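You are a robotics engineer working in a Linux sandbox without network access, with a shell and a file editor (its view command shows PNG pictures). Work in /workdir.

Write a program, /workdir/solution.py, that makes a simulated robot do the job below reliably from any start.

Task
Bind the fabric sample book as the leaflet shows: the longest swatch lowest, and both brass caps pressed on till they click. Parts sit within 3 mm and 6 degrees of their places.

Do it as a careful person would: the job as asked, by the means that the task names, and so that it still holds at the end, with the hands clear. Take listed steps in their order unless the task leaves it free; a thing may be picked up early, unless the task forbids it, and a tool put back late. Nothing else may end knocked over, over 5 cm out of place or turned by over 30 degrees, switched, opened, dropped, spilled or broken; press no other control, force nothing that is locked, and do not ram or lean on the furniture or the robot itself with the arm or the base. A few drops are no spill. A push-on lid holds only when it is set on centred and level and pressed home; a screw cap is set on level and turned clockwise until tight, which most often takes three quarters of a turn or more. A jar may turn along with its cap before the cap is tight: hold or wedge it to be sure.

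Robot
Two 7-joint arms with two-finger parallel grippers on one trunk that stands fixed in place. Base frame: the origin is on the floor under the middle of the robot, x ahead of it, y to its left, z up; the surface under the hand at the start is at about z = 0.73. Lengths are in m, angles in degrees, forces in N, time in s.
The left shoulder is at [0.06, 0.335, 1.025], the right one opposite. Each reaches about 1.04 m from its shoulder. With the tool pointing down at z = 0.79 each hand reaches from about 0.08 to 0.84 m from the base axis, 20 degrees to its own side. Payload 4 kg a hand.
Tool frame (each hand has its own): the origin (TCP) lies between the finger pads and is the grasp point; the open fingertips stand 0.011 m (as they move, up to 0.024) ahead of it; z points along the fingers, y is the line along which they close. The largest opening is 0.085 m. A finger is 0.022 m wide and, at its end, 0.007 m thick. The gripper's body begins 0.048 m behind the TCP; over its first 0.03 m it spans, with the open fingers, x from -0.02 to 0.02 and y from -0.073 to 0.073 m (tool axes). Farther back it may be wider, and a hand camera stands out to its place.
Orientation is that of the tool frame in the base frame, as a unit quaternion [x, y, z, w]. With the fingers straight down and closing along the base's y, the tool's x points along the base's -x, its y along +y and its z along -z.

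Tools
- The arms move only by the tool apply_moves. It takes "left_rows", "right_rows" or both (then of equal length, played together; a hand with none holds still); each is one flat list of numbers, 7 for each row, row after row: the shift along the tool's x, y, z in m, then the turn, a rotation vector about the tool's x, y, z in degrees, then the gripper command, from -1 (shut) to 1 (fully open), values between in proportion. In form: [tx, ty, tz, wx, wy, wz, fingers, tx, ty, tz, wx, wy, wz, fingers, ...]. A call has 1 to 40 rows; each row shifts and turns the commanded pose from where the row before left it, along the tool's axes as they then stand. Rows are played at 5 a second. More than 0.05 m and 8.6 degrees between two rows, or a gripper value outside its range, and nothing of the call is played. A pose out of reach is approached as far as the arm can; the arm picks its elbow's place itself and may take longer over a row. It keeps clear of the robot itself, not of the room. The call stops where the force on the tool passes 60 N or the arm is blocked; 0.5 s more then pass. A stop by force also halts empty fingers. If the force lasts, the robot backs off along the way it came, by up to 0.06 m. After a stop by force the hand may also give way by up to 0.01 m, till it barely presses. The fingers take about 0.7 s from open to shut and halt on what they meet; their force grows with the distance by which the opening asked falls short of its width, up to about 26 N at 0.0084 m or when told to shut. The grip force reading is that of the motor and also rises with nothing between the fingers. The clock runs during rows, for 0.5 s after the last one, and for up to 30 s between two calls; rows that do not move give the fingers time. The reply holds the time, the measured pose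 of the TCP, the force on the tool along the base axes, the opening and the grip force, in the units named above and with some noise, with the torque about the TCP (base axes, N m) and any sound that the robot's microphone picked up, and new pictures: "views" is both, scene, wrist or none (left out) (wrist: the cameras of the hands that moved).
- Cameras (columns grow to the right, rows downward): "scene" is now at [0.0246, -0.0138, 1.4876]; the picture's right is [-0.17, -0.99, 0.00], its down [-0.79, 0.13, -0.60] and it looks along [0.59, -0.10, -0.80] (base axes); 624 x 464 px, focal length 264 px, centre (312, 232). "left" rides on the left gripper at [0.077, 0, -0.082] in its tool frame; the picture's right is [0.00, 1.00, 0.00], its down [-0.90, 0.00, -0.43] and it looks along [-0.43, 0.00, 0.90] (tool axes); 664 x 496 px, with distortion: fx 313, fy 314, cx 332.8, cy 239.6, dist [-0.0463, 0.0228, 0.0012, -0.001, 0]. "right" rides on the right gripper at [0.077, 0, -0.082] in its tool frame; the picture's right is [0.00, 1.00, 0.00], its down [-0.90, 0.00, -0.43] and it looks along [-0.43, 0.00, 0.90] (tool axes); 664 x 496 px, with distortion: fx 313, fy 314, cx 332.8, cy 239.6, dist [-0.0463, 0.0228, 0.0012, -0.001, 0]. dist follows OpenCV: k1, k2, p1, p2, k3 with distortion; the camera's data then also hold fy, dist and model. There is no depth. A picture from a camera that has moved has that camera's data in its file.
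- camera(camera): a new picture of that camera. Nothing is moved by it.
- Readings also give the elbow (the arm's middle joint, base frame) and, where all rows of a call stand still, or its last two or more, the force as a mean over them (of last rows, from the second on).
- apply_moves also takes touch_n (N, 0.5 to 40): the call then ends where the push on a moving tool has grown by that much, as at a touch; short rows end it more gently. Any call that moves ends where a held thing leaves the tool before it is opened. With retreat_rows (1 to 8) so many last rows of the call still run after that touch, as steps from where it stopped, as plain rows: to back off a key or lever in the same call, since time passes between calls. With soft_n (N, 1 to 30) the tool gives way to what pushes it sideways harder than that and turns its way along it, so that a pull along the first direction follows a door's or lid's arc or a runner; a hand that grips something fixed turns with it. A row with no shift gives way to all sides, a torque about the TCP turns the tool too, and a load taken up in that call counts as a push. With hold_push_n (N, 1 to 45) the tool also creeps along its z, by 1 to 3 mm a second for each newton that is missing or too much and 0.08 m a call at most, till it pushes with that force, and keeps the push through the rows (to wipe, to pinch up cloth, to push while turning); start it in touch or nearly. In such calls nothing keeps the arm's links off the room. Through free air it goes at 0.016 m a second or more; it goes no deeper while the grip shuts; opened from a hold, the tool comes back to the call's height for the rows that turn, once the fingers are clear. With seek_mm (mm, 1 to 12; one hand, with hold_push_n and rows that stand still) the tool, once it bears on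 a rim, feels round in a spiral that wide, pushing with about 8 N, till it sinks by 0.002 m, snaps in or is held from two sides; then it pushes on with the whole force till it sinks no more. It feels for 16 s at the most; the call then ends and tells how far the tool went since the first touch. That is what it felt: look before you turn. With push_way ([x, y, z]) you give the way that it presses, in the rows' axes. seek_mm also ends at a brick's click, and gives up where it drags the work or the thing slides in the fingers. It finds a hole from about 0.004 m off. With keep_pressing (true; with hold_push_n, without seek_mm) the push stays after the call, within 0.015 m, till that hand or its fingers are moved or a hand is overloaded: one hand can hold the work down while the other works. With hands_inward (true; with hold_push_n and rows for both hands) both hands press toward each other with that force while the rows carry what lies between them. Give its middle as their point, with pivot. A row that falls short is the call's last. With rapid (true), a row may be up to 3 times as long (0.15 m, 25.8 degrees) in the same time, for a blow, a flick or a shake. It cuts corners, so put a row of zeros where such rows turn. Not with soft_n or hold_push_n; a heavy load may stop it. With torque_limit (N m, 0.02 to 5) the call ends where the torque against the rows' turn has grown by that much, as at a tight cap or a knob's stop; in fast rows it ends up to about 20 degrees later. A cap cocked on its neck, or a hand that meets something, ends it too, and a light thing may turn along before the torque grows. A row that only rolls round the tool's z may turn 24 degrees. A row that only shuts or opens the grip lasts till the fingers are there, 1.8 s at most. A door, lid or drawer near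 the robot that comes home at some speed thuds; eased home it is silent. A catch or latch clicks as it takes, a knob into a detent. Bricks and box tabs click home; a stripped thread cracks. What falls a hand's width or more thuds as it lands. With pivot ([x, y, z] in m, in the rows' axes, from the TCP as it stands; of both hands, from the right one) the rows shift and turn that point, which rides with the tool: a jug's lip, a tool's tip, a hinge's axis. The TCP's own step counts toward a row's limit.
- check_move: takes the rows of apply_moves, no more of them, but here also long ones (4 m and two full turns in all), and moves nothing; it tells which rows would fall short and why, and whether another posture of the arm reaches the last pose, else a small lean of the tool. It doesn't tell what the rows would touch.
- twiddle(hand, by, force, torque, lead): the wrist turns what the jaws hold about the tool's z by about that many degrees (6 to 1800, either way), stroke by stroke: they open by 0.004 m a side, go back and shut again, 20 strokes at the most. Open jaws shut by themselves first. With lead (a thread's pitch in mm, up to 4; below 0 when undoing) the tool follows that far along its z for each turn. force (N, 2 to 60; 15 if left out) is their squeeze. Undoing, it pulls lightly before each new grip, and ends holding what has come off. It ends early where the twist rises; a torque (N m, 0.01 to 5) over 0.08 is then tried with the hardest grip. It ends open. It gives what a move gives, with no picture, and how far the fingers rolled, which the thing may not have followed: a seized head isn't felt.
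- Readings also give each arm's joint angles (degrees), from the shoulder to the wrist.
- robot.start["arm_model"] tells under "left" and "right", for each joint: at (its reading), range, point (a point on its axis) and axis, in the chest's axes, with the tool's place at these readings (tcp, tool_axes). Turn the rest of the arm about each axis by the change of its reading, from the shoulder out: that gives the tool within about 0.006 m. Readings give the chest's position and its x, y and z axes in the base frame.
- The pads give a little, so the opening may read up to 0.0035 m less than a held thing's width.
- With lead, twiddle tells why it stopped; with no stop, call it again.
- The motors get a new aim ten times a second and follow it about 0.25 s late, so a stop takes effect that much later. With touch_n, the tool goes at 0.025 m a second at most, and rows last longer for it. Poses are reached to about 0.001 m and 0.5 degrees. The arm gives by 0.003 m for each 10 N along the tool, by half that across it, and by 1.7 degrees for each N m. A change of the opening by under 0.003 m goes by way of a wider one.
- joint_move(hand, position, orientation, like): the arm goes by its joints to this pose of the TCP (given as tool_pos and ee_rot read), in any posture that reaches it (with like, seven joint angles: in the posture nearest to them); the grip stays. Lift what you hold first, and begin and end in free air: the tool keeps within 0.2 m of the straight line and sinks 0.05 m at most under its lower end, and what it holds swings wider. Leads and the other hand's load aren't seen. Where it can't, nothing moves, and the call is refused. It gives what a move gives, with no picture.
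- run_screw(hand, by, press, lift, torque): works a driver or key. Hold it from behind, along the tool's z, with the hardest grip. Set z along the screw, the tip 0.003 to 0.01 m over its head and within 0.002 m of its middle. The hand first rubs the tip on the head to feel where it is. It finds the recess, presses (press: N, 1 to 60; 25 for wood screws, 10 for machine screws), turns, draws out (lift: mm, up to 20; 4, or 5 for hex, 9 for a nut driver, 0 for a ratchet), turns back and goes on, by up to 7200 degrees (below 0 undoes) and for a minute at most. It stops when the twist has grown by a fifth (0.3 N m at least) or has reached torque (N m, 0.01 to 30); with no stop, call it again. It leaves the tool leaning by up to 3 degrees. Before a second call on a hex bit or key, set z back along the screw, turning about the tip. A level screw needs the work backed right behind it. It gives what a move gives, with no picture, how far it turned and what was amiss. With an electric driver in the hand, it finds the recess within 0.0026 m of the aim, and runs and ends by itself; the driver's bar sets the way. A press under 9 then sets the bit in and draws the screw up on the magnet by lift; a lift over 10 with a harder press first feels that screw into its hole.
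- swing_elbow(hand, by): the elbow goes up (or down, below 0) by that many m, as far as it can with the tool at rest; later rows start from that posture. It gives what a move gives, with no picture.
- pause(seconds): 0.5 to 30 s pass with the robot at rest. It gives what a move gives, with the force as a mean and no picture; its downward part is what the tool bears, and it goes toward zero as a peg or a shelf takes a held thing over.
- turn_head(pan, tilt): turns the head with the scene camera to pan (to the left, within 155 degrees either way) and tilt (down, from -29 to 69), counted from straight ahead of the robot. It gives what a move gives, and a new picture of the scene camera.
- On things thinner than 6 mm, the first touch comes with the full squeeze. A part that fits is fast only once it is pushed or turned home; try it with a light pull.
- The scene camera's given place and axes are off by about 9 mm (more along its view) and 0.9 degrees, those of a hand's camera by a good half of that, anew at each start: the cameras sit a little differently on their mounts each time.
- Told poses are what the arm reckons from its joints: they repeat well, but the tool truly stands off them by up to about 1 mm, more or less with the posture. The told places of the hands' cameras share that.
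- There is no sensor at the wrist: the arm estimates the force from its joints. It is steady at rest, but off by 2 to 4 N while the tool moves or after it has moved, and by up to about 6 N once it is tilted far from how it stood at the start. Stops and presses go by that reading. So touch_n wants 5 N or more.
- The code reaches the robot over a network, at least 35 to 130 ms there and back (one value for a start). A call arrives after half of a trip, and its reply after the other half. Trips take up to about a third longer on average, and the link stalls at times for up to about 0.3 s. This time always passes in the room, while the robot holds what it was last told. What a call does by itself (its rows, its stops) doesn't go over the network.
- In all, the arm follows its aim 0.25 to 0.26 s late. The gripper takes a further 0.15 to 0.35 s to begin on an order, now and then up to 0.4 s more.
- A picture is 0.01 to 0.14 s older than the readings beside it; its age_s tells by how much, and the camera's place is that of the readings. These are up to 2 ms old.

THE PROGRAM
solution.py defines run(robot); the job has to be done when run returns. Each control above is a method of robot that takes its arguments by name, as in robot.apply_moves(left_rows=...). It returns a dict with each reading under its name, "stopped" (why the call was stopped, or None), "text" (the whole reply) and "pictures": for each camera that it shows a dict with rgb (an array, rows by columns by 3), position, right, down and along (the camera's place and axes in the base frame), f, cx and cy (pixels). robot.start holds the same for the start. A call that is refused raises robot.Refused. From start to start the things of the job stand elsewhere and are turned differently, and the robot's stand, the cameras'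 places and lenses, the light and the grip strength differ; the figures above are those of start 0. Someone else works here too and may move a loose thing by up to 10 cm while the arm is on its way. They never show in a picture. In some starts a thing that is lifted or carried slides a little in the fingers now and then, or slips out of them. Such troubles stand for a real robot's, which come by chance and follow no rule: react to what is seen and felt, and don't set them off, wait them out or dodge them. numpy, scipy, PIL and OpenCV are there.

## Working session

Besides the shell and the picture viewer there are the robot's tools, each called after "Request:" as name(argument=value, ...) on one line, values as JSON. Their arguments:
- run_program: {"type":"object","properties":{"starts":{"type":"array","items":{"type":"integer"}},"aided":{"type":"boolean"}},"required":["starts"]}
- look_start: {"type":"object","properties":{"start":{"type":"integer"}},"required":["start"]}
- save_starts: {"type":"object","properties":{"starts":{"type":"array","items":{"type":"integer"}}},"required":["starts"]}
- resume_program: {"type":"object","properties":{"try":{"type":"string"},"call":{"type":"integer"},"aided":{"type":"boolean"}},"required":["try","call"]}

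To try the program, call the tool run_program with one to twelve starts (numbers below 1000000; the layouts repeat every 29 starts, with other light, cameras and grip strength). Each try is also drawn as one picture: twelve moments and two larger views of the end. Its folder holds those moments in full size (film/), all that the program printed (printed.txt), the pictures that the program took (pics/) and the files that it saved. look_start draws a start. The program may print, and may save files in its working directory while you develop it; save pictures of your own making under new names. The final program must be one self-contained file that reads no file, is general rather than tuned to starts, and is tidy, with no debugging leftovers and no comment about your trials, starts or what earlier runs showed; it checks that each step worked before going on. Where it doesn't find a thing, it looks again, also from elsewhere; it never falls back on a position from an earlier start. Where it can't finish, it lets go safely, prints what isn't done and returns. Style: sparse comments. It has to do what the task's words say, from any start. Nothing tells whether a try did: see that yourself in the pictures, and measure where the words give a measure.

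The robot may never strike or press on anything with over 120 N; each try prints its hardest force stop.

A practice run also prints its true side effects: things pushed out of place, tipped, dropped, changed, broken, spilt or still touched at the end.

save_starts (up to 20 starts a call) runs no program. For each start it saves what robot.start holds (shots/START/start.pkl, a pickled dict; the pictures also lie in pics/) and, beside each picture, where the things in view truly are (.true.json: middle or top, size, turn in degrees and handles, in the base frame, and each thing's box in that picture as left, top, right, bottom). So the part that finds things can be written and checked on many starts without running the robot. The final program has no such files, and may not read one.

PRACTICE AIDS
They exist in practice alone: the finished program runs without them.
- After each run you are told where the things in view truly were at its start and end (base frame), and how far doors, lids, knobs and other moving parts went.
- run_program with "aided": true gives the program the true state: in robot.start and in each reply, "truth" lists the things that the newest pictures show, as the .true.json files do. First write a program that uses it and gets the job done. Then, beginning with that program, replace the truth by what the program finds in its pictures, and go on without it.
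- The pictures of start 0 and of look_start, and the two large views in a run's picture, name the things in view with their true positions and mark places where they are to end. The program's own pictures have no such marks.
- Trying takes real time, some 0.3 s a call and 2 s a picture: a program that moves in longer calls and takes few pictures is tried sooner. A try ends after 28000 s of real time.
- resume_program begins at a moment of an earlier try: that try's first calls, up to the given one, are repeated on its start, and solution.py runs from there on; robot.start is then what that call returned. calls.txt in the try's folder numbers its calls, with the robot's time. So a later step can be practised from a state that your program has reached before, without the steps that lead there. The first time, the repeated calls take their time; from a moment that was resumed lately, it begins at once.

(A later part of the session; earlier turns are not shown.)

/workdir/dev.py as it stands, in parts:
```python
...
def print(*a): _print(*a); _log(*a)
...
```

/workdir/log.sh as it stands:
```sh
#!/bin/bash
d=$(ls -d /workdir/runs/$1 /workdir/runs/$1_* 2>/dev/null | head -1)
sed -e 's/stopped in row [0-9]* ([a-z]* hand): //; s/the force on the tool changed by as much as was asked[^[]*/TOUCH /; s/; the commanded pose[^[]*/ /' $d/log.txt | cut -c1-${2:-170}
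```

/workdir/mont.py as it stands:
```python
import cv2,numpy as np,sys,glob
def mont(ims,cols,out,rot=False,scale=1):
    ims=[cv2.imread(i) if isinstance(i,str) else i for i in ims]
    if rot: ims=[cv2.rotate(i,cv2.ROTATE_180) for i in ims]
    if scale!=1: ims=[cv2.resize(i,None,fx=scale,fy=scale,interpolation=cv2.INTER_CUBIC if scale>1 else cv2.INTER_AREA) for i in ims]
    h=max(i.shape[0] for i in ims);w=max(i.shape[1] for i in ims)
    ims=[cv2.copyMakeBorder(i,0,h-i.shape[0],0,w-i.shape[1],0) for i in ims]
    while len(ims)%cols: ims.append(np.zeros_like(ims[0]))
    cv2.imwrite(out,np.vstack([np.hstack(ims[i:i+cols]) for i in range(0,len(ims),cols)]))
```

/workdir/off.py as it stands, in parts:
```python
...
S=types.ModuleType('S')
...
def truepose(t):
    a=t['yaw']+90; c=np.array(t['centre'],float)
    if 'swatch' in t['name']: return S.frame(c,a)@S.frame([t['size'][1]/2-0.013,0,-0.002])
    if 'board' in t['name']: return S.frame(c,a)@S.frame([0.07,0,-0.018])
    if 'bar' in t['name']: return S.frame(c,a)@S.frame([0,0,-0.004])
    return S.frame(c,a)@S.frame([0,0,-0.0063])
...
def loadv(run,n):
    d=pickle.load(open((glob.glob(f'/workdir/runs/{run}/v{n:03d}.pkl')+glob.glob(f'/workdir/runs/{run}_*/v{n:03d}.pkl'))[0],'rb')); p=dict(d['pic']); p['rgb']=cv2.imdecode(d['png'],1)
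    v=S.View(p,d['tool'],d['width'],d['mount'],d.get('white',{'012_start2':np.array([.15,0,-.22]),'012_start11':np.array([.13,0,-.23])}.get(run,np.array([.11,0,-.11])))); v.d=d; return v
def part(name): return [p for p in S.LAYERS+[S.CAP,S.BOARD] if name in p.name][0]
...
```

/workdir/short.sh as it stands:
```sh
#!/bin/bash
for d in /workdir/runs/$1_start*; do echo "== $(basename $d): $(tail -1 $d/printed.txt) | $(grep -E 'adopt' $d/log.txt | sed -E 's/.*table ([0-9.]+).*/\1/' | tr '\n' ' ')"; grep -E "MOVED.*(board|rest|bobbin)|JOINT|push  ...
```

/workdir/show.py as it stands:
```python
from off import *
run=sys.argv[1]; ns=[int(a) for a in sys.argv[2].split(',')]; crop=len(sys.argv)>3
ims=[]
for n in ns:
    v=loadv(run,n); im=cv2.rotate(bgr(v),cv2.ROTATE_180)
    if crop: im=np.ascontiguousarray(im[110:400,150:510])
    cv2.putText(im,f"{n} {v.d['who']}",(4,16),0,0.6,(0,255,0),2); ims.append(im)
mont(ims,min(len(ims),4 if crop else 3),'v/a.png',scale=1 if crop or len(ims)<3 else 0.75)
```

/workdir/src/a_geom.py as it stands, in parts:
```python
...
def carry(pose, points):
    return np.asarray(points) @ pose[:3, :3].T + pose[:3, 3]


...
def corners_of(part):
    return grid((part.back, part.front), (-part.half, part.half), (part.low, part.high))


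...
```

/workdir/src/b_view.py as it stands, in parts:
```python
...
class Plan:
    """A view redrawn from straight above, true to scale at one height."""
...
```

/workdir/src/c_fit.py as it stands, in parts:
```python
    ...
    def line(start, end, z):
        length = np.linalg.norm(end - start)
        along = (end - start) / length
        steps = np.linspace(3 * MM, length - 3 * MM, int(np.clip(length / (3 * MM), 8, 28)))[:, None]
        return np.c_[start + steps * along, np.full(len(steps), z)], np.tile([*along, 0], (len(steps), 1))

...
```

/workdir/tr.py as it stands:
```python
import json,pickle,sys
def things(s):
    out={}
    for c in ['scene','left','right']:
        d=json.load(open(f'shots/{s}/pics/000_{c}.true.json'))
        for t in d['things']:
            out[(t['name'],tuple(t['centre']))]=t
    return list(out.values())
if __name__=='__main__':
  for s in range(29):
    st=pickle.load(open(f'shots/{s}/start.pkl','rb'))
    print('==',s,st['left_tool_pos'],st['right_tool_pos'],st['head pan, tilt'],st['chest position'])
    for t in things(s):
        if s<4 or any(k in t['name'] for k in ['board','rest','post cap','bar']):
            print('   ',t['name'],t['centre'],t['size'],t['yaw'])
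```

Request:
run_program(starts=[16,8,4,26,27,28], aided=true)

```text
start 16: the program ran to its end; ended at 346 s after 233 calls; force stops 0; side effects: none; picture: runs/015_start16/film.png
truly, at the start (base frame, m): sample book back board middle [0.611, -0.051, 0.76], turned -90.0 degrees; blue twill swatch middle [0.615, -0.147, 0.744], turned -85.0 degrees; yellow tweed swatch middle [0.621, 0.119, 0.744], turned -90.0 degrees; green velvet swatch middle [0.479, -0.234, 0.744], turned -85.0 degrees; pink linen swatch middle [0.464, 0.043, 0.744], turned -90.0 degrees; grey wool swatch middle [0.456, 0.119, 0.744], turned -90.0 degrees; red canvas swatch middle [0.619, -0.222, 0.744], turned -85.0 degrees; teal corduroy swatch middle [0.453, -0.16, 0.744], turned -85.0 degrees; sample book clamp bar middle [0.581, 0.043, 0.746], turned -90.0 degrees; brass post cap middle [0.498, -0.337, 0.736], turned -32.0 degrees; brass post cap middle [0.459, 0.171, 0.736], turned -83.0 degrees; ribbed card rest middle [0.556, -0.19, 0.736], turned -85.0 degrees; ribbed card rest middle [0.551, 0.081, 0.736], turned -90.0 degrees; black screw foot middle [0.615, -0.485, 0.841], turned -90.0 degrees; new beech bobbin middle [0.675, -0.355, 0.742], turned -90.0 degrees; brass leg ferrule middle [0.615, -0.485, 0.826], turned -90.0 degrees
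truly, at the end (base frame, m): sample book back board middle [0.616, -0.051, 0.76], turned -89.0 degrees; blue twill swatch middle [0.619, -0.05, 0.744], turned -90.0 degrees; yellow tweed swatch middle [0.627, -0.05, 0.749], turned -90.0 degrees; green velvet swatch middle [0.636, -0.05, 0.753], turned -90.0 degrees; pink linen swatch middle [0.644, -0.05, 0.758], turned -90.0 degrees; grey wool swatch middle [0.653, -0.051, 0.762], turned -89.0 degrees; red canvas swatch middle [0.662, -0.051, 0.767], turned -89.0 degrees; teal corduroy swatch middle [0.67, -0.051, 0.771], turned -89.0 degrees; sample book clamp bar middle [0.686, -0.051, 0.777], turned -89.0 degrees; brass post cap middle [0.686, -0.035, 0.789], turned 9.0 degrees; brass post cap middle [0.686, -0.065, 0.789], turned -104.0 degrees; black screw foot middle [0.615, -0.485, 0.841], turned -90.0 degrees; brass leg ferrule middle [0.615, -0.485, 0.826], turned -90.0 degrees; white leg bead middle [0.615, -0.485, 0.815], turned -90.0 degrees; grey leg baluster middle [0.615, -0.485, 0.796], turned -90.0 degrees; dark leg collar middle [0.615, -0.485, 0.778], turned -90.0 degrees
The book is bound.
calls 233 pictures 56 cpu 39 clock 346.0

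start 8: the program ran to its end; ended at 340 s after 224 calls; force stops 0; side effects: none; picture: runs/015_start8/film.png
truly, at the start (base frame, m): sample book back board middle [0.633, -0.106, 0.76], turned -91.0 degrees; blue twill swatch middle [0.632, -0.186, 0.744], turned -90.0 degrees; yellow tweed swatch middle [0.609, 0.082, 0.744], turned -87.0 degrees; green velvet swatch middle [0.49, -0.262, 0.744], turned -90.0 degrees; pink linen swatch middle [0.456, -0.001, 0.744], turned -87.0 degrees; grey wool swatch middle [0.444, 0.074, 0.744], turned -87.0 degrees; red canvas swatch middle [0.63, -0.262, 0.744], turned -90.0 degrees; teal corduroy swatch middle [0.47, -0.186, 0.744], turned -90.0 degrees; sample book clamp bar middle [0.573, 0.004, 0.746], turned -87.0 degrees; brass post cap middle [0.674, -0.337, 0.736], turned -100.0 degrees; brass post cap middle [0.476, -0.324, 0.736], turned -65.0 degrees; ribbed card rest middle [0.541, 0.041, 0.736], turned -87.0 degrees; ribbed card rest middle [0.57, -0.224, 0.736], turned -90.0 degrees; black screw foot middle [0.615, -0.535, 0.841], turned -90.0 degrees; brass leg ferrule middle [0.615, -0.535, 0.826], turned -90.0 degrees; white leg bead middle [0.615, -0.535, 0.815], turned -90.0 degrees
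truly, at the end (base frame, m): sample book back board middle [0.64, -0.108, 0.76], turned -91.0 degrees; blue twill swatch middle [0.644, -0.107, 0.744], turned -91.0 degrees; yellow tweed swatch middle [0.652, -0.107, 0.749], turned -91.0 degrees; green velvet swatch middle [0.66, -0.107, 0.753], turned -91.0 degrees; pink linen swatch middle [0.669, -0.107, 0.758], turned -91.0 degrees; grey wool swatch middle [0.677, -0.108, 0.762], turned -91.0 degrees; red canvas swatch middle [0.686, -0.108, 0.767], turned -91.0 degrees; teal corduroy swatch middle [0.694, -0.109, 0.771], turned -91.0 degrees; sample book clamp bar middle [0.71, -0.109, 0.777], turned -91.0 degrees; brass post cap middle [0.711, -0.094, 0.789], turned -103.0 degrees; brass post cap middle [0.71, -0.124, 0.789], turned -114.0 degrees; ribbed card rest middle [0.57, -0.224, 0.736], turned -90.0 degrees; sample book leaflet middle [0.842, -0.098, 0.863], turned -90.0 degrees; ribbed card rest middle [0.541, 0.041, 0.736], turned -87.0 degrees; new beech bobbin middle [0.675, -0.405, 0.742], turned -90.0 degrees
The book is bound.
calls 224 pictures 54 cpu 38 clock 339.9

start 4: the program ran to its end; ended at 442 s after 311 calls; force stops 0; side effects: none; picture: runs/015_start4/film.png
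truly, at the start (base frame, m): sample book back board middle [0.642, 0.002, 0.76], turned -90.0 degrees; blue twill swatch middle [0.683, -0.075, 0.744], turned -90.0 degrees; yellow tweed swatch middle [0.654, 0.173, 0.744], turned -86.0 degrees; green velvet swatch middle [0.54, -0.15, 0.744], turned -90.0 degrees; pink linen swatch middle [0.503, 0.085, 0.744], turned -86.0 degrees; grey wool swatch middle [0.489, 0.16, 0.744], turned -86.0 degrees; red canvas swatch middle [0.68, -0.151, 0.744], turned -90.0 degrees; teal corduroy swatch middle [0.521, -0.074, 0.744], turned -90.0 degrees; sample book clamp bar middle [0.62, 0.094, 0.746], turned -86.0 degrees; brass post cap middle [0.59, -0.253, 0.736], turned 13.0 degrees; brass post cap middle [0.654, -0.254, 0.736], turned -112.0 degrees; ribbed card rest middle [0.587, 0.13, 0.736], turned -86.0 degrees; ribbed card rest middle [0.621, -0.113, 0.736], turned -90.0 degrees; black screw foot middle [0.665, -0.435, 0.841], turned -90.0 degrees; brass leg ferrule middle [0.665, -0.435, 0.826], turned -90.0 degrees; white leg bead middle [0.665, -0.435, 0.815], turned -90.0 degrees
truly, at the end (base frame, m): sample book back board middle [0.643, 0.008, 0.76], turned -92.0 degrees; blue twill swatch middle [0.647, 0.008, 0.744], turned -92.0 degrees; yellow tweed swatch middle [0.655, 0.008, 0.749], turned -92.0 degrees; green velvet swatch middle [0.664, 0.007, 0.753], turned -92.0 degrees; pink linen swatch middle [0.672, 0.007, 0.758], turned -92.0 degrees; grey wool swatch middle [0.681, 0.007, 0.762], turned -92.0 degrees; red canvas swatch middle [0.689, 0.007, 0.767], turned -92.0 degrees; teal corduroy swatch middle [0.697, 0.006, 0.771], turned -92.0 degrees; sample book clamp bar middle [0.713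, 0.006, 0.777], turned -92.0 degrees; brass post cap middle [0.738, -0.016, 0.737], turned -90.0 degrees; brass post cap middle [0.714, 0.021, 0.79], turned -110.0 degrees; ribbed card rest middle [0.621, -0.114, 0.736], turned -90.0 degrees; ribbed card rest middle [0.587, 0.13, 0.736], turned -86.0 degrees; sample book leaflet middle [0.892, 0.002, 0.863], turned -90.0 degrees; new beech bobbin middle [0.725, -0.305, 0.742], turned -90.0 degrees
Trying again to put the yellow swatch on the posts: the yellow swatch slipped out of the fingers.
Trying again to press a cap on till it clicks: the post cap slipped out of the fingers.
Trying again to press a cap on till it clicks: the fingers did not get the post cap.
Trying again to press a cap on till it clicks: the right arm did not get where it should.
Trying again to press a cap on till it clicks: the cap is not on its post.
Trying again to press a cap on till it clicks: the fingers met something beside the post cap.
Trying again to press a cap on till it clicks: the fingers met something beside the post cap.
Trying again to press a cap on till it clicks: the right arm did not get where it should.
Trying again to press a cap on till it clicks: the right arm did not get where it should.
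Not finished: could not press a cap on till it clicks.
calls 311 pictures 76 cpu 42 clock 442.2

start 26: the program ran to its end; ended at 314 s after 227 calls; force stops 0; side effects: none; picture: runs/015_start26/film.png
truly, at the start (base frame, m): sample book back board middle [0.696, -0.057, 0.76], turned -85.0 degrees; blue twill swatch middle [0.72, -0.18, 0.744], turned -87.0 degrees; yellow tweed swatch middle [0.748, 0.108, 0.744], turned -89.0 degrees; green velvet swatch middle [0.582, -0.263, 0.744], turned -87.0 degrees; pink linen swatch middle [0.592, 0.03, 0.744], turned -89.0 degrees; grey wool swatch middle [0.583, 0.105, 0.744], turned -89.0 degrees; red canvas swatch middle [0.722, -0.256, 0.744], turned -87.0 degrees; teal corduroy swatch middle [0.558, -0.189, 0.744], turned -87.0 degrees; sample book clamp bar middle [0.709, 0.031, 0.746], turned -89.0 degrees; brass post cap middle [0.554, -0.082, 0.736], turned 174.0 degrees; brass post cap middle [0.54, -0.048, 0.736], turned -13.0 degrees; ribbed card rest middle [0.679, 0.069, 0.736], turned -89.0 degrees; ribbed card rest middle [0.66, -0.221, 0.736], turned -87.0 degrees; black screw foot middle [0.715, -0.485, 0.841], turned -90.0 degrees; brass leg ferrule middle [0.715, -0.485, 0.826], turned -90.0 degrees; white leg bead middle [0.715, -0.485, 0.815], turned -90.0 degrees
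truly, at the end (base frame, m): sample book back board middle [0.701, -0.057, 0.76], turned -82.0 degrees; blue twill swatch middle [0.704, -0.056, 0.744], turned -82.0 degrees; yellow tweed swatch middle [0.713, -0.055, 0.749], turned -82.0 degrees; green velvet swatch middle [0.721, -0.054, 0.753], turned -82.0 degrees; pink linen swatch middle [0.729, -0.052, 0.758], turned -82.0 degrees; grey wool swatch middle [0.738, -0.051, 0.762], turned -82.0 degrees; red canvas swatch middle [0.746, -0.05, 0.767], turned -82.0 degrees; teal corduroy swatch middle [0.755, -0.049, 0.771], turned -82.0 degrees; sample book clamp bar middle [0.771, -0.047, 0.777], turned -82.0 degrees; brass post cap middle [0.773, -0.061, 0.789], turned -178.0 degrees; brass post cap middle [0.769, -0.032, 0.789], turned -27.0 degrees; ribbed card rest middle [0.679, 0.069, 0.736], turned -89.0 degrees; ribbed card rest middle [0.66, -0.221, 0.736], turned -87.0 degrees; sample book leaflet middle [0.942, -0.048, 0.863], turned -90.0 degrees; new beech bobbin middle [0.775, -0.355, 0.742], turned -90.0 degrees
The book is bound.
calls 227 pictures 55 cpu 39 clock 314.1

start 27: the program ran to its end; ended at 332 s after 220 calls; force stops 0; side effects: none; picture: runs/015_start27/film.png
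truly, at the start (base frame, m): sample book back board middle [0.643, 0.064, 0.76], turned -88.0 degrees; blue twill swatch middle [0.675, -0.026, 0.744], turned -90.0 degrees; yellow tweed swatch middle [0.691, 0.231, 0.744], turned -88.0 degrees; green velvet swatch middle [0.533, -0.102, 0.744], turned -90.0 degrees; pink linen swatch middle [0.537, 0.149, 0.744], turned -88.0 degrees; grey wool swatch middle [0.526, 0.225, 0.744], turned -88.0 degrees; red canvas swatch middle [0.673, -0.102, 0.744], turned -90.0 degrees; teal corduroy swatch middle [0.513, -0.027, 0.744], turned -90.0 degrees; sample book clamp bar middle [0.654, 0.153, 0.746], turned -88.0 degrees; brass post cap middle [0.442, 0.179, 0.736], turned 9.0 degrees; brass post cap middle [0.445, 0.214, 0.736], turned 44.0 degrees; ribbed card rest middle [0.613, -0.064, 0.736], turned -90.0 degrees; black screw foot middle [0.665, -0.385, 0.841], turned -90.0 degrees; brass leg ferrule middle [0.665, -0.385, 0.826], turned -90.0 degrees; new beech bobbin middle [0.725, -0.255, 0.742], turned -90.0 degrees; white leg bead middle [0.665, -0.385, 0.815], turned -90.0 degrees
truly, at the end (base frame, m): sample book back board middle [0.646, 0.065, 0.76], turned -88.0 degrees; blue twill swatch middle [0.649, 0.064, 0.744], turned -87.0 degrees; yellow tweed swatch middle [0.657, 0.065, 0.749], turned -87.0 degrees; green velvet swatch middle [0.666, 0.065, 0.753], turned -87.0 degrees; pink linen swatch middle [0.674, 0.066, 0.758], turned -87.0 degrees; grey wool swatch middle [0.683, 0.066, 0.762], turned -87.0 degrees; red canvas swatch middle [0.691, 0.067, 0.767], turned -88.0 degrees; teal corduroy swatch middle [0.7, 0.067, 0.771], turned -88.0 degrees; sample book clamp bar middle [0.716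, 0.068, 0.777], turned -88.0 degrees; brass post cap middle [0.715, 0.082, 0.789], turned -48.0 degrees; brass post cap middle [0.716, 0.052, 0.789], turned 5.0 degrees; black screw foot middle [0.665, -0.385, 0.841], turned -90.0 degrees; white leg bead middle [0.665, -0.385, 0.815], turned -90.0 degrees; ribbed card rest middle [0.622, 0.19, 0.736], turned -88.0 degrees; ribbed card rest middle [0.613, -0.064, 0.736], turned -90.0 degrees; grey leg baluster middle [0.665, -0.385, 0.796], turned -90.0 degrees
The book is bound.
calls 220 pictures 54 cpu 38 clock 332.1

start 28: the program ran to its end; ended at 351 s after 238 calls; force stops 0; side effects: none; picture: runs/015_start28/film.png
truly, at the start (base frame, m): sample book back board middle [0.63, -0.046, 0.76], turned -90.0 degrees; blue twill swatch middle [0.614, -0.171, 0.744], turned -99.0 degrees; yellow tweed swatch middle [0.64, 0.116, 0.744], turned -90.0 degrees; green velvet swatch middle [0.461, -0.225, 0.744], turned -99.0 degrees; pink linen swatch middle [0.483, 0.04, 0.744], turned -90.0 degrees; grey wool swatch middle [0.475, 0.116, 0.744], turned -90.0 degrees; red canvas swatch middle [0.6, -0.246, 0.744], turned -99.0 degrees; teal corduroy swatch middle [0.453, -0.146, 0.744], turned -99.0 degrees; sample book clamp bar middle [0.6, 0.04, 0.746], turned -90.0 degrees; brass post cap middle [0.464, -0.038, 0.736], turned 84.0 degrees; brass post cap middle [0.391, 0.139, 0.736], turned 88.0 degrees; ribbed card rest middle [0.546, -0.199, 0.736], turned -99.0 degrees; ribbed card rest middle [0.57, 0.078, 0.736], turned -90.0 degrees; new beech bobbin middle [0.675, -0.355, 0.742], turned -90.0 degrees; black screw foot middle [0.615, -0.485, 0.841], turned -90.0 degrees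; brass leg ferrule middle [0.615, -0.485, 0.826], turned -90.0 degrees
truly, at the end (base frame, m): sample book back board middle [0.633, -0.046, 0.76], turned -90.0 degrees; blue twill swatch middle [0.636, -0.045, 0.744], turned -90.0 degrees; yellow tweed swatch middle [0.645, -0.045, 0.749], turned -90.0 degrees; green velvet swatch middle [0.653, -0.046, 0.753], turned -90.0 degrees; pink linen swatch middle [0.662, -0.046, 0.758], turned -90.0 degrees; grey wool swatch middle [0.67, -0.046, 0.762], turned -90.0 degrees; red canvas swatch middle [0.679, -0.046, 0.767], turned -90.0 degrees; teal corduroy swatch middle [0.687, -0.046, 0.771], turned -90.0 degrees; sample book clamp bar middle [0.703, -0.045, 0.777], turned -90.0 degrees; brass post cap middle [0.703, -0.031, 0.789], turned 83.0 degrees; brass post cap middle [0.703, -0.061, 0.789], turned 45.0 degrees; black screw foot middle [0.615, -0.485, 0.841], turned -90.0 degrees; brass leg ferrule middle [0.615, -0.485, 0.826], turned -90.0 degrees; white leg bead middle [0.615, -0.485, 0.815], turned -90.0 degrees; grey leg baluster middle [0.615, -0.485, 0.796], turned -90.0 degrees; dark leg collar middle [0.615, -0.485, 0.778], turned -90.0 degrees
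Trying again to put the pink swatch on the posts: the pink swatch slipped out of the fingers.
The book is bound.
calls 238 pictures 56 cpu 41 clock 351.2
```

```bash
cd /workdir && ./log.sh 015_start4 200 | awk '/approach post cap/{f=1} f' | head -110; ./short.sh 015
```

```text
    approach post cap right [ 654.8 -255.4  728.1] [0. 0. 0.] ang [ 0. 20.  0.] open 0.030 back 0.000 truth [([0.59, -0.253, 0.736], 103.0, 0), ([0.654, -0.254, 0.736], -22.0, 0)]
    feel short 0.4 off [0.1 0.2]
    shut to 0.0000: 0.0143
 v53 [207] right line_up t=303.9
    see_load slid 1.6 tipped 0.7 at [681.2  17.2 798. ] [-0.5  0.2  0.3] truth [([0.68, 0.017, 0.806], -20.0, 1)]
    find_posts True () [713.1   4.  740.1] [0.5 0.  0. ]
    feel short -0.8 off [ 0.1 -0.4]
 v54 [212] right enter t=308.1
    see_load slid 0.3 tipped 0.5 at [713.   18.4 782.3] [ 0.4 -0.4  0.6] truth [([0.712, 0.018, 0.791], -20.0, 1)]
  [213] right stop= ['heard: snap'] at [0.7109, 0.02, 0.8093] F=[-6.5, -1.6, 14.8] w=0.0143
 v55 [218] right view_of_book t=316.8
    find_posts True ({0},) [713.8   4.  740.1] [0.9 0.  0. ]
 v56 [220] right approach t=319.2
    approach post cap right [ 591.5 -254.8  728.1] [0. 0. 0.] ang [ 0. 20. -0.] open 0.030 back 0.000 truth [([0.59, -0.253, 0.736], 103.0, 0)]
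    feel short 0.0 off [-0.9 -0.2]
    shut to 0.0000: 0.015
  [225] right stop=the held thing left the tool [] at [0.6825, -0.0109, 0.8262] F=[-1.3, 0.6, -0.3] w=0.0
Trying again to press a cap on till it clicks: the post cap slipped out of the fingers.
  MOVED brass post cap [0.712 0.018 0.791] -> [ 0.641 -0.113  0.741] 49.0 88
 v57 [227] right view_of_book t=329.0
    find_posts False ({0, 1},) [713.8   4.  740.1] [0.9 0.  0. ]
    find_posts True ({0},) [713.6   3.9 740.1] [0.9 0.  0. ]
 v58 [229] right approach t=330.8
 v59 [231] right approach t=331.9
    approach post cap right [ 640.6 -113.2  728.1] [-0.  0.  0.] ang [-0. 20.  0.] open 0.030 back 0.000 truth [([0.641, -0.113, 0.741], 49.0, 88), ([0.713, 0.018, 0.789], -19.0, 0)]
  [233] right stop=TOUCH [] at [0.6374, -0.1134, 0.7599] F=[-1.1, 0.7, 1.5] w=0.0309
    feel short 3.0 off [-0.6 -0.2]
    shut to 0.0000: 0.0177
Trying again to press a cap on till it clicks: the fingers did not get the post cap.
 v60 [238] right view_of_book t=340.8
    find_posts False ({0, 1},) [713.6   3.9 740.1] [0.9 0.  0. ]
    find_posts True ({0},) [713.7   4.  740.1] [1. 0. 0.]
 v61 [240] right approach t=343.0
    approach post cap right [ 641.2 -116.4  728.1] [40.  0.  0.] ang [40. 20.  0.] open 0.030 back 0.000 truth [([0.641, -0.114, 0.741], 49.0, 90), ([0.713, 0.018, 0.789], -19.0, 0)]
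    feel short 1.6 off [0.5 0.1]
    shut to 0.0000: 0.015
 v62 [246] right line_up t=351.0
    see_load slid 4.2 tipped 25.0 at [687.7 -13.1 794.7] [  0.5 -24.9   0.5] truth [([0.687, -0.013, 0.81], 2.0, 88), ([0.713, 0.018, 0.789], -19.0, 0)]
    find_posts True () [713.2   3.8 740.1] [1.4 0.  0. ]
 v63 [249] right line_up t=354.2
    see_load slid 0.1 tipped 0.2 at [683.4 -13.2 797.8] [ 1.  -1.2  0.1] truth [([0.689, -0.013, 0.813], 19.0, 65), ([0.713, 0.018, 0.789], -19.0, 0)]
    find_posts True () [711.1   4.3 740.1] [2.3 0.  0. ]
  [250] right stop= ['right hand out of reach, approached as far as the arm can: row 1 (row 1: joint 4 at its end (1 is at the shoulder); short by 0.013 m and 1.0 degrees)'] at [0.694, -0.0111, 0.8302
  [251] right stop= ['right hand out of reach, approached as far as the arm can: row 1 (row 1: joint 4 at its end (1 is at the shoulder); short by 0.013 m and 1.0 degrees)'] at [0.6955, -0.0121, 0.829
  [252] right stop= ['right hand out of reach, approached as far as the arm can: row 1 (row 1: joint 4 at its end (1 is at the shoulder); short by 0.012 m and 1.0 degrees)'] at [0.6962, -0.0119, 0.829
  [253] right stop= ['right hand out of reach, approached as far as the arm can: row 1 (row 1: joint 4 at its end (1 is at the shoulder); short by 0.012 m and 1.0 degrees)'] at [0.6976, -0.0126, 0.828
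Trying again to press a cap on till it clicks: the right arm did not get where it should.
    feel short -0.2 off [-0.2 -0.1]
 v64 [259] right view_of_book t=370.2
    find_posts False ({0, 1},) [711.1   4.3 740.1] [2.3 0.  0. ]
    find_posts True ({0},) [713.4   4.1 740.1] [1.4 0.  0. ]
 v65 [261] right approach t=372.2
    approach post cap right [ 641.6 -115.5  728.1] [40.  0.  0.] ang [40. 20.  0.] open 0.030 back 0.000 truth [([0.641, -0.115, 0.741], 41.0, 90), ([0.713, 0.018, 0.789], -19.0, 0)]
    feel short 1.6 off [-0.6  1.1]
    shut to 0.0000: 0.015
 v66 [268] right line_up t=381.0
    see_load slid 1.0 tipped 0.2 at [683.7 -12.3 797.6] [1.5 0.1 0.2] truth [([0.684, -0.012, 0.81], 2.0, 89), ([0.713, 0.018, 0.789], -19.0, 0)]
    find_posts True () [713.1   3.7 740.1] [2. 0. 0.]
    feel short 1.6 off [-0.2  0. ]
 v67 [274] right enter t=386.2
    see_load slid 0.4 tipped 0.3 at [713.8 -11.4 784.7] [ 2.1 -0.1 -0.4] truth [([0.714, -0.011, 0.797], 3.0, 89), ([0.713, 0.018, 0.789], -19.0, 0)]
  [275] right stop= [] at [0.7147, -0.0076, 0.8114] F=[-1.1, 1.9, 12.5] w=0.015
  MOVED brass post cap [ 0.714 -0.011  0.797] -> [ 0.738 -0.015  0.737] 0.0 90
 v68 [280] right view_of_book t=394.2
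    find_posts False ({0, 1},) [713.1   3.7 740.1] [2. 0. 0.]
    find_posts True ({0},) [713.7   4.7 740.1] [1.4 0.  0. ]
Trying again to press a cap on till it clicks: the cap is not on its post.
 v69 [282] right view_of_book t=395.4
    find_posts False ({0, 1},) [713.7   4.7 740.1] [1.4 0.  0. ]
    find_posts True ({0},) [714.    4.6 740.1] [1.1 0.  0. ]
 v70 [285] left approach t=402.7
    approach post cap left [735.  -15.2 729.1] [-20.   0.   0.] ang [-20.  13.  -0.] open 0.030 back 0.000 truth [([0.738, -0.015, 0.737], 0.0, 90), ([0.713, 0.019, 0.789], -19.0, 0)]
  [287] left stop=TOUCH [] at [0.7344, -0.0146, 0.767] F=[1.1, -1.1, 1.0] w=0.0309
    feel short 9.5 off [1. 0.]
Trying again to press a cap on till it clicks: the fingers met something beside the post cap.
 v71 [290] left view_of_book t=408.7
    find_posts False ({0, 1},) [714.    4.6 740.1] [1.1 0.  0. ]
    find_posts True ({0},) [710.5   4.6 741.1] [0.2 0.  0. ]
 v72 [292] left approach t=410.6
    approach post cap left [734.9 -15.4 729.1] [-20.   0.   0.] ang [-20.  13.   0.] open 0.030 back 0.000 truth [([0.738, -0.015, 0.737], 0.0, 90), ([0.712, 0.02, 0.789], -19.0, 0)]
  [294] left stop=TOUCH [] at [0.7332, -0.0153, 0.7666] F=[1.1, -0.1, 1.3] w=0.0309
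    feel short 9.1 off [-0.1 -0.5]
Trying again to press a cap on till it clicks: the fingers met something beside the post cap.
 v73 [297] left view_of_book t=416.6
    find_posts False ({0, 1},) [710.5   4.6 741.1] [0.2 0.  0. ]
    find_posts True ({0},) [710.2   4.7 741.1] [0.2 0.  0. ]
 v74 [300] right approach t=423.6
    approach post cap right [737.3 -14.3 728.1] [80.  0.  0.] ang [80. 41. -0.] open 0.030 back 0.000 truth [([0.738, -0.015, 0.737], 0.0, 90), ([0.711, 0.02, 0.789], -18.0, 0)]
  [302] right stop=the arm was blocked (hand on something outside) [] at [0.743, -0.0258, 0.8045] F=[-0.8, -0.1, 4.5] w=0.0303
Trying again to press a cap on till it clicks: the right arm did not get where it should.
 v75 [305] right view_of_book t=431.1
    find_posts False ({0, 1},) [710.2   4.7 741.1] [0.2 0.  0. ]
    find_posts True ({0},) [712.8   6.6 740.1] [1.1 0.  0. ]
 v76 [307] right approach t=434.7
    approach post cap right [737.8 -14.5 728.1] [80.  0.  0.] ang [80. 41.  0.] open 0.024 back 0.000 truth [([0.738, -0.015, 0.737], 0.0, 90), ([0.712, 0.02, 0.789], -18.0, 0)]
  [309] right stop=the arm was blocked (hand on something outside) ['heard: pop'] at [0.7435, -0.0228, 0.8001] F=[0.1, 1.7, 0.5] w=0.0275
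Trying again to press a cap on till it clicks: the right arm did not get where it should.
Not finished: could not press a cap on till it clicks.
calls 311 pictures 76 cpu 42 clock 442.2
== 015_start16: calls 233 pictures 56 cpu 39 clock 346.0 | 0.7284 0.7292 0.7298 0.7295 
== 015_start26: calls 227 pictures 55 cpu 39 clock 314.1 | 0.7293 0.7294 0.7286 0.7289 
== 015_start27: calls 220 pictures 54 cpu 38 clock 332.1 | 0.7278 0.7282 0.7288 0.7292 
== 015_start28: calls 238 pictures 56 cpu 41 clock 351.2 | 0.7291 0.7291 0.7298 0.7293 
== 015_start4: calls 311 pictures 76 cpu 42 clock 442.2 | 0.7284 0.7291 0.7264 0.7281 
== 015_start8: calls 224 pictures 54 cpu 38 clock 339.9 | 0.7290 0.7296 0.7306 0.7295 
  MOVED sample book back board [ 0.633 -0.106  0.76 ] -> [ 0.64  -0.107  0.76 ] -1.0 0
```

```bash
cd /workdir && python show.py 015_start4 57,59,61,62,66,67,68,70 crop
```

```text
(no output)
```

View /workdir/v/a.png

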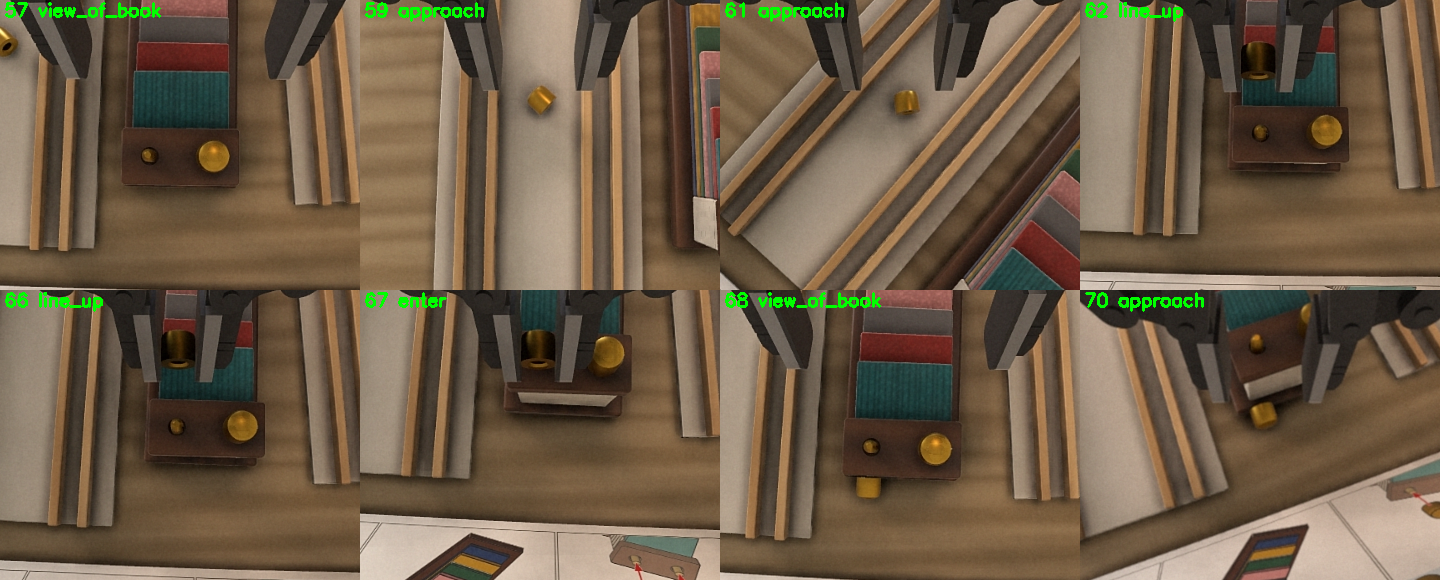

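```bash
cd /workdir && cat > t15.py <<'E'
from off import *
import os
for run in sorted(glob.glob('runs/01[345]_*')):
    T={}
    for f in sorted(glob.glob(run+'/v0[01]*.pkl'))[:14]:
        for t in pickle.load(open(f,'rb'))['truth']: T.setdefault((t['name'],round(t['centre'][1],1) if 'rest' in t['name'] else 0),t)
    L=[t for t in T.values() if 'leaflet' in t['name']]
    far=max(S.carry(truepose(t),S.corners_of(part(t['name'].split()[0] if 'swatch' in t['name'] else 'board')))[:,0].max() for t in T.values() if 'swatch' in t['name'] or 'board' in t['name'])
    if run[-1] in '0468': print(run,round(far,3),[(t['centre'],t['size'],t.get('tilt')) for t in L])
print([(t['name'],t['centre'],t['size']) for t in T.values() if 'swatch' not in t['name']])
v=loadv('015_start4',59); ims=[]
for z in (0.733,0.742):
    p=S.Plan(v,z,0.0005); im=np.clip(np.exp(p.colour)-10,0,255).astype(np.uint8)[...,::-1].copy()
    c=((np.array([0.64,-0.113])-p.corner)/0.0005).astype(int); im=np.ascontiguousarray(im[c[1]-160:c[1]+160,c[0]-100:c[0]+260])
    for k in range(0,320,20): cv2.line(im,(0,k),(12,k),(0,255,0),1)
    ims.append(im)
mont(ims,2,'v/a.png',scale=2)
E
python t15.py
```

```text
runs/013_start14 0.824 [([0.942, 0.002, 0.863], [0.42, 0.193, 0.265], 0)]
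runs/013_start20 0.762 [([0.892, 0.002, 0.863], [0.42, 0.193, 0.265], 0)]
runs/013_start24 0.715 [([0.839, -0.047, 0.863], [0.42, 0.193, 0.265], 0)]
runs/013_start6 0.762 [([0.892, 0.052, 0.863], [0.42, 0.193, 0.265], 0)]
runs/013_start8 0.722 [([0.842, -0.098, 0.863], [0.42, 0.193, 0.265], 0)]
runs/014_start14 0.824 [([0.942, 0.002, 0.863], [0.42, 0.193, 0.265], 0)]
runs/014_start16 0.699 [([0.842, -0.048, 0.863], [0.42, 0.193, 0.265], 0)]
runs/014_start18 0.817 [([0.942, 0.102, 0.863], [0.42, 0.193, 0.265], 0)]
runs/014_start8 0.722 [([0.842, -0.098, 0.863], [0.42, 0.193, 0.265], 0)]
runs/015_start16 0.699 [([0.842, -0.048, 0.863], [0.42, 0.193, 0.265], 0)]
runs/015_start26 0.82 [([0.942, -0.048, 0.863], [0.42, 0.193, 0.265], 0)]
runs/015_start28 0.718 [([0.842, -0.048, 0.863], [0.42, 0.193, 0.265], 0)]
runs/015_start4 0.763 [([0.892, 0.002, 0.863], [0.42, 0.193, 0.265], 0)]
runs/015_start8 0.722 [([0.842, -0.098, 0.863], [0.42, 0.193, 0.265], 0)]
[('sample book back board', [0.633, -0.106, 0.76], [0.07, 0.176, 0.06]), ('sample book clamp bar', [0.573, 0.004, 0.746], [0.058, 0.028, 0.008]), ('brass post cap', [0.674, -0.337, 0.736], [0.015, 0.015, 0.013]), ('ribbed card rest', [0.541, 0.041, 0.736], [0.128, 0.3, 0.012]), ('black screw foot', [0.615, -0.535, 0.841], [0.032, 0.032, 0.018]), ('brass leg ferrule', [0.615, -0.535, 0.826], [0.026, 0.025, 0.01]), ('white leg bead', [0.615, -0.535, 0.815], [0.034, 0.032, 0.012]), ('grey leg baluster', [0.615, -0.535, 0.796], [0.042, 0.04, 0.026]), ('ribbed card rest', [0.57, -0.224, 0.736], [0.128, 0.3, 0.012]), ('sample book leaflet', [0.842, -0.098, 0.863], [0.42, 0.193, 0.265]), ('new beech bobbin', [0.675, -0.405, 0.742], [0.05, 0.048, 0.025]), ('dark leg collar', [0.615, -0.535, 0.778], [0.044, 0.042, 0.01])]
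```

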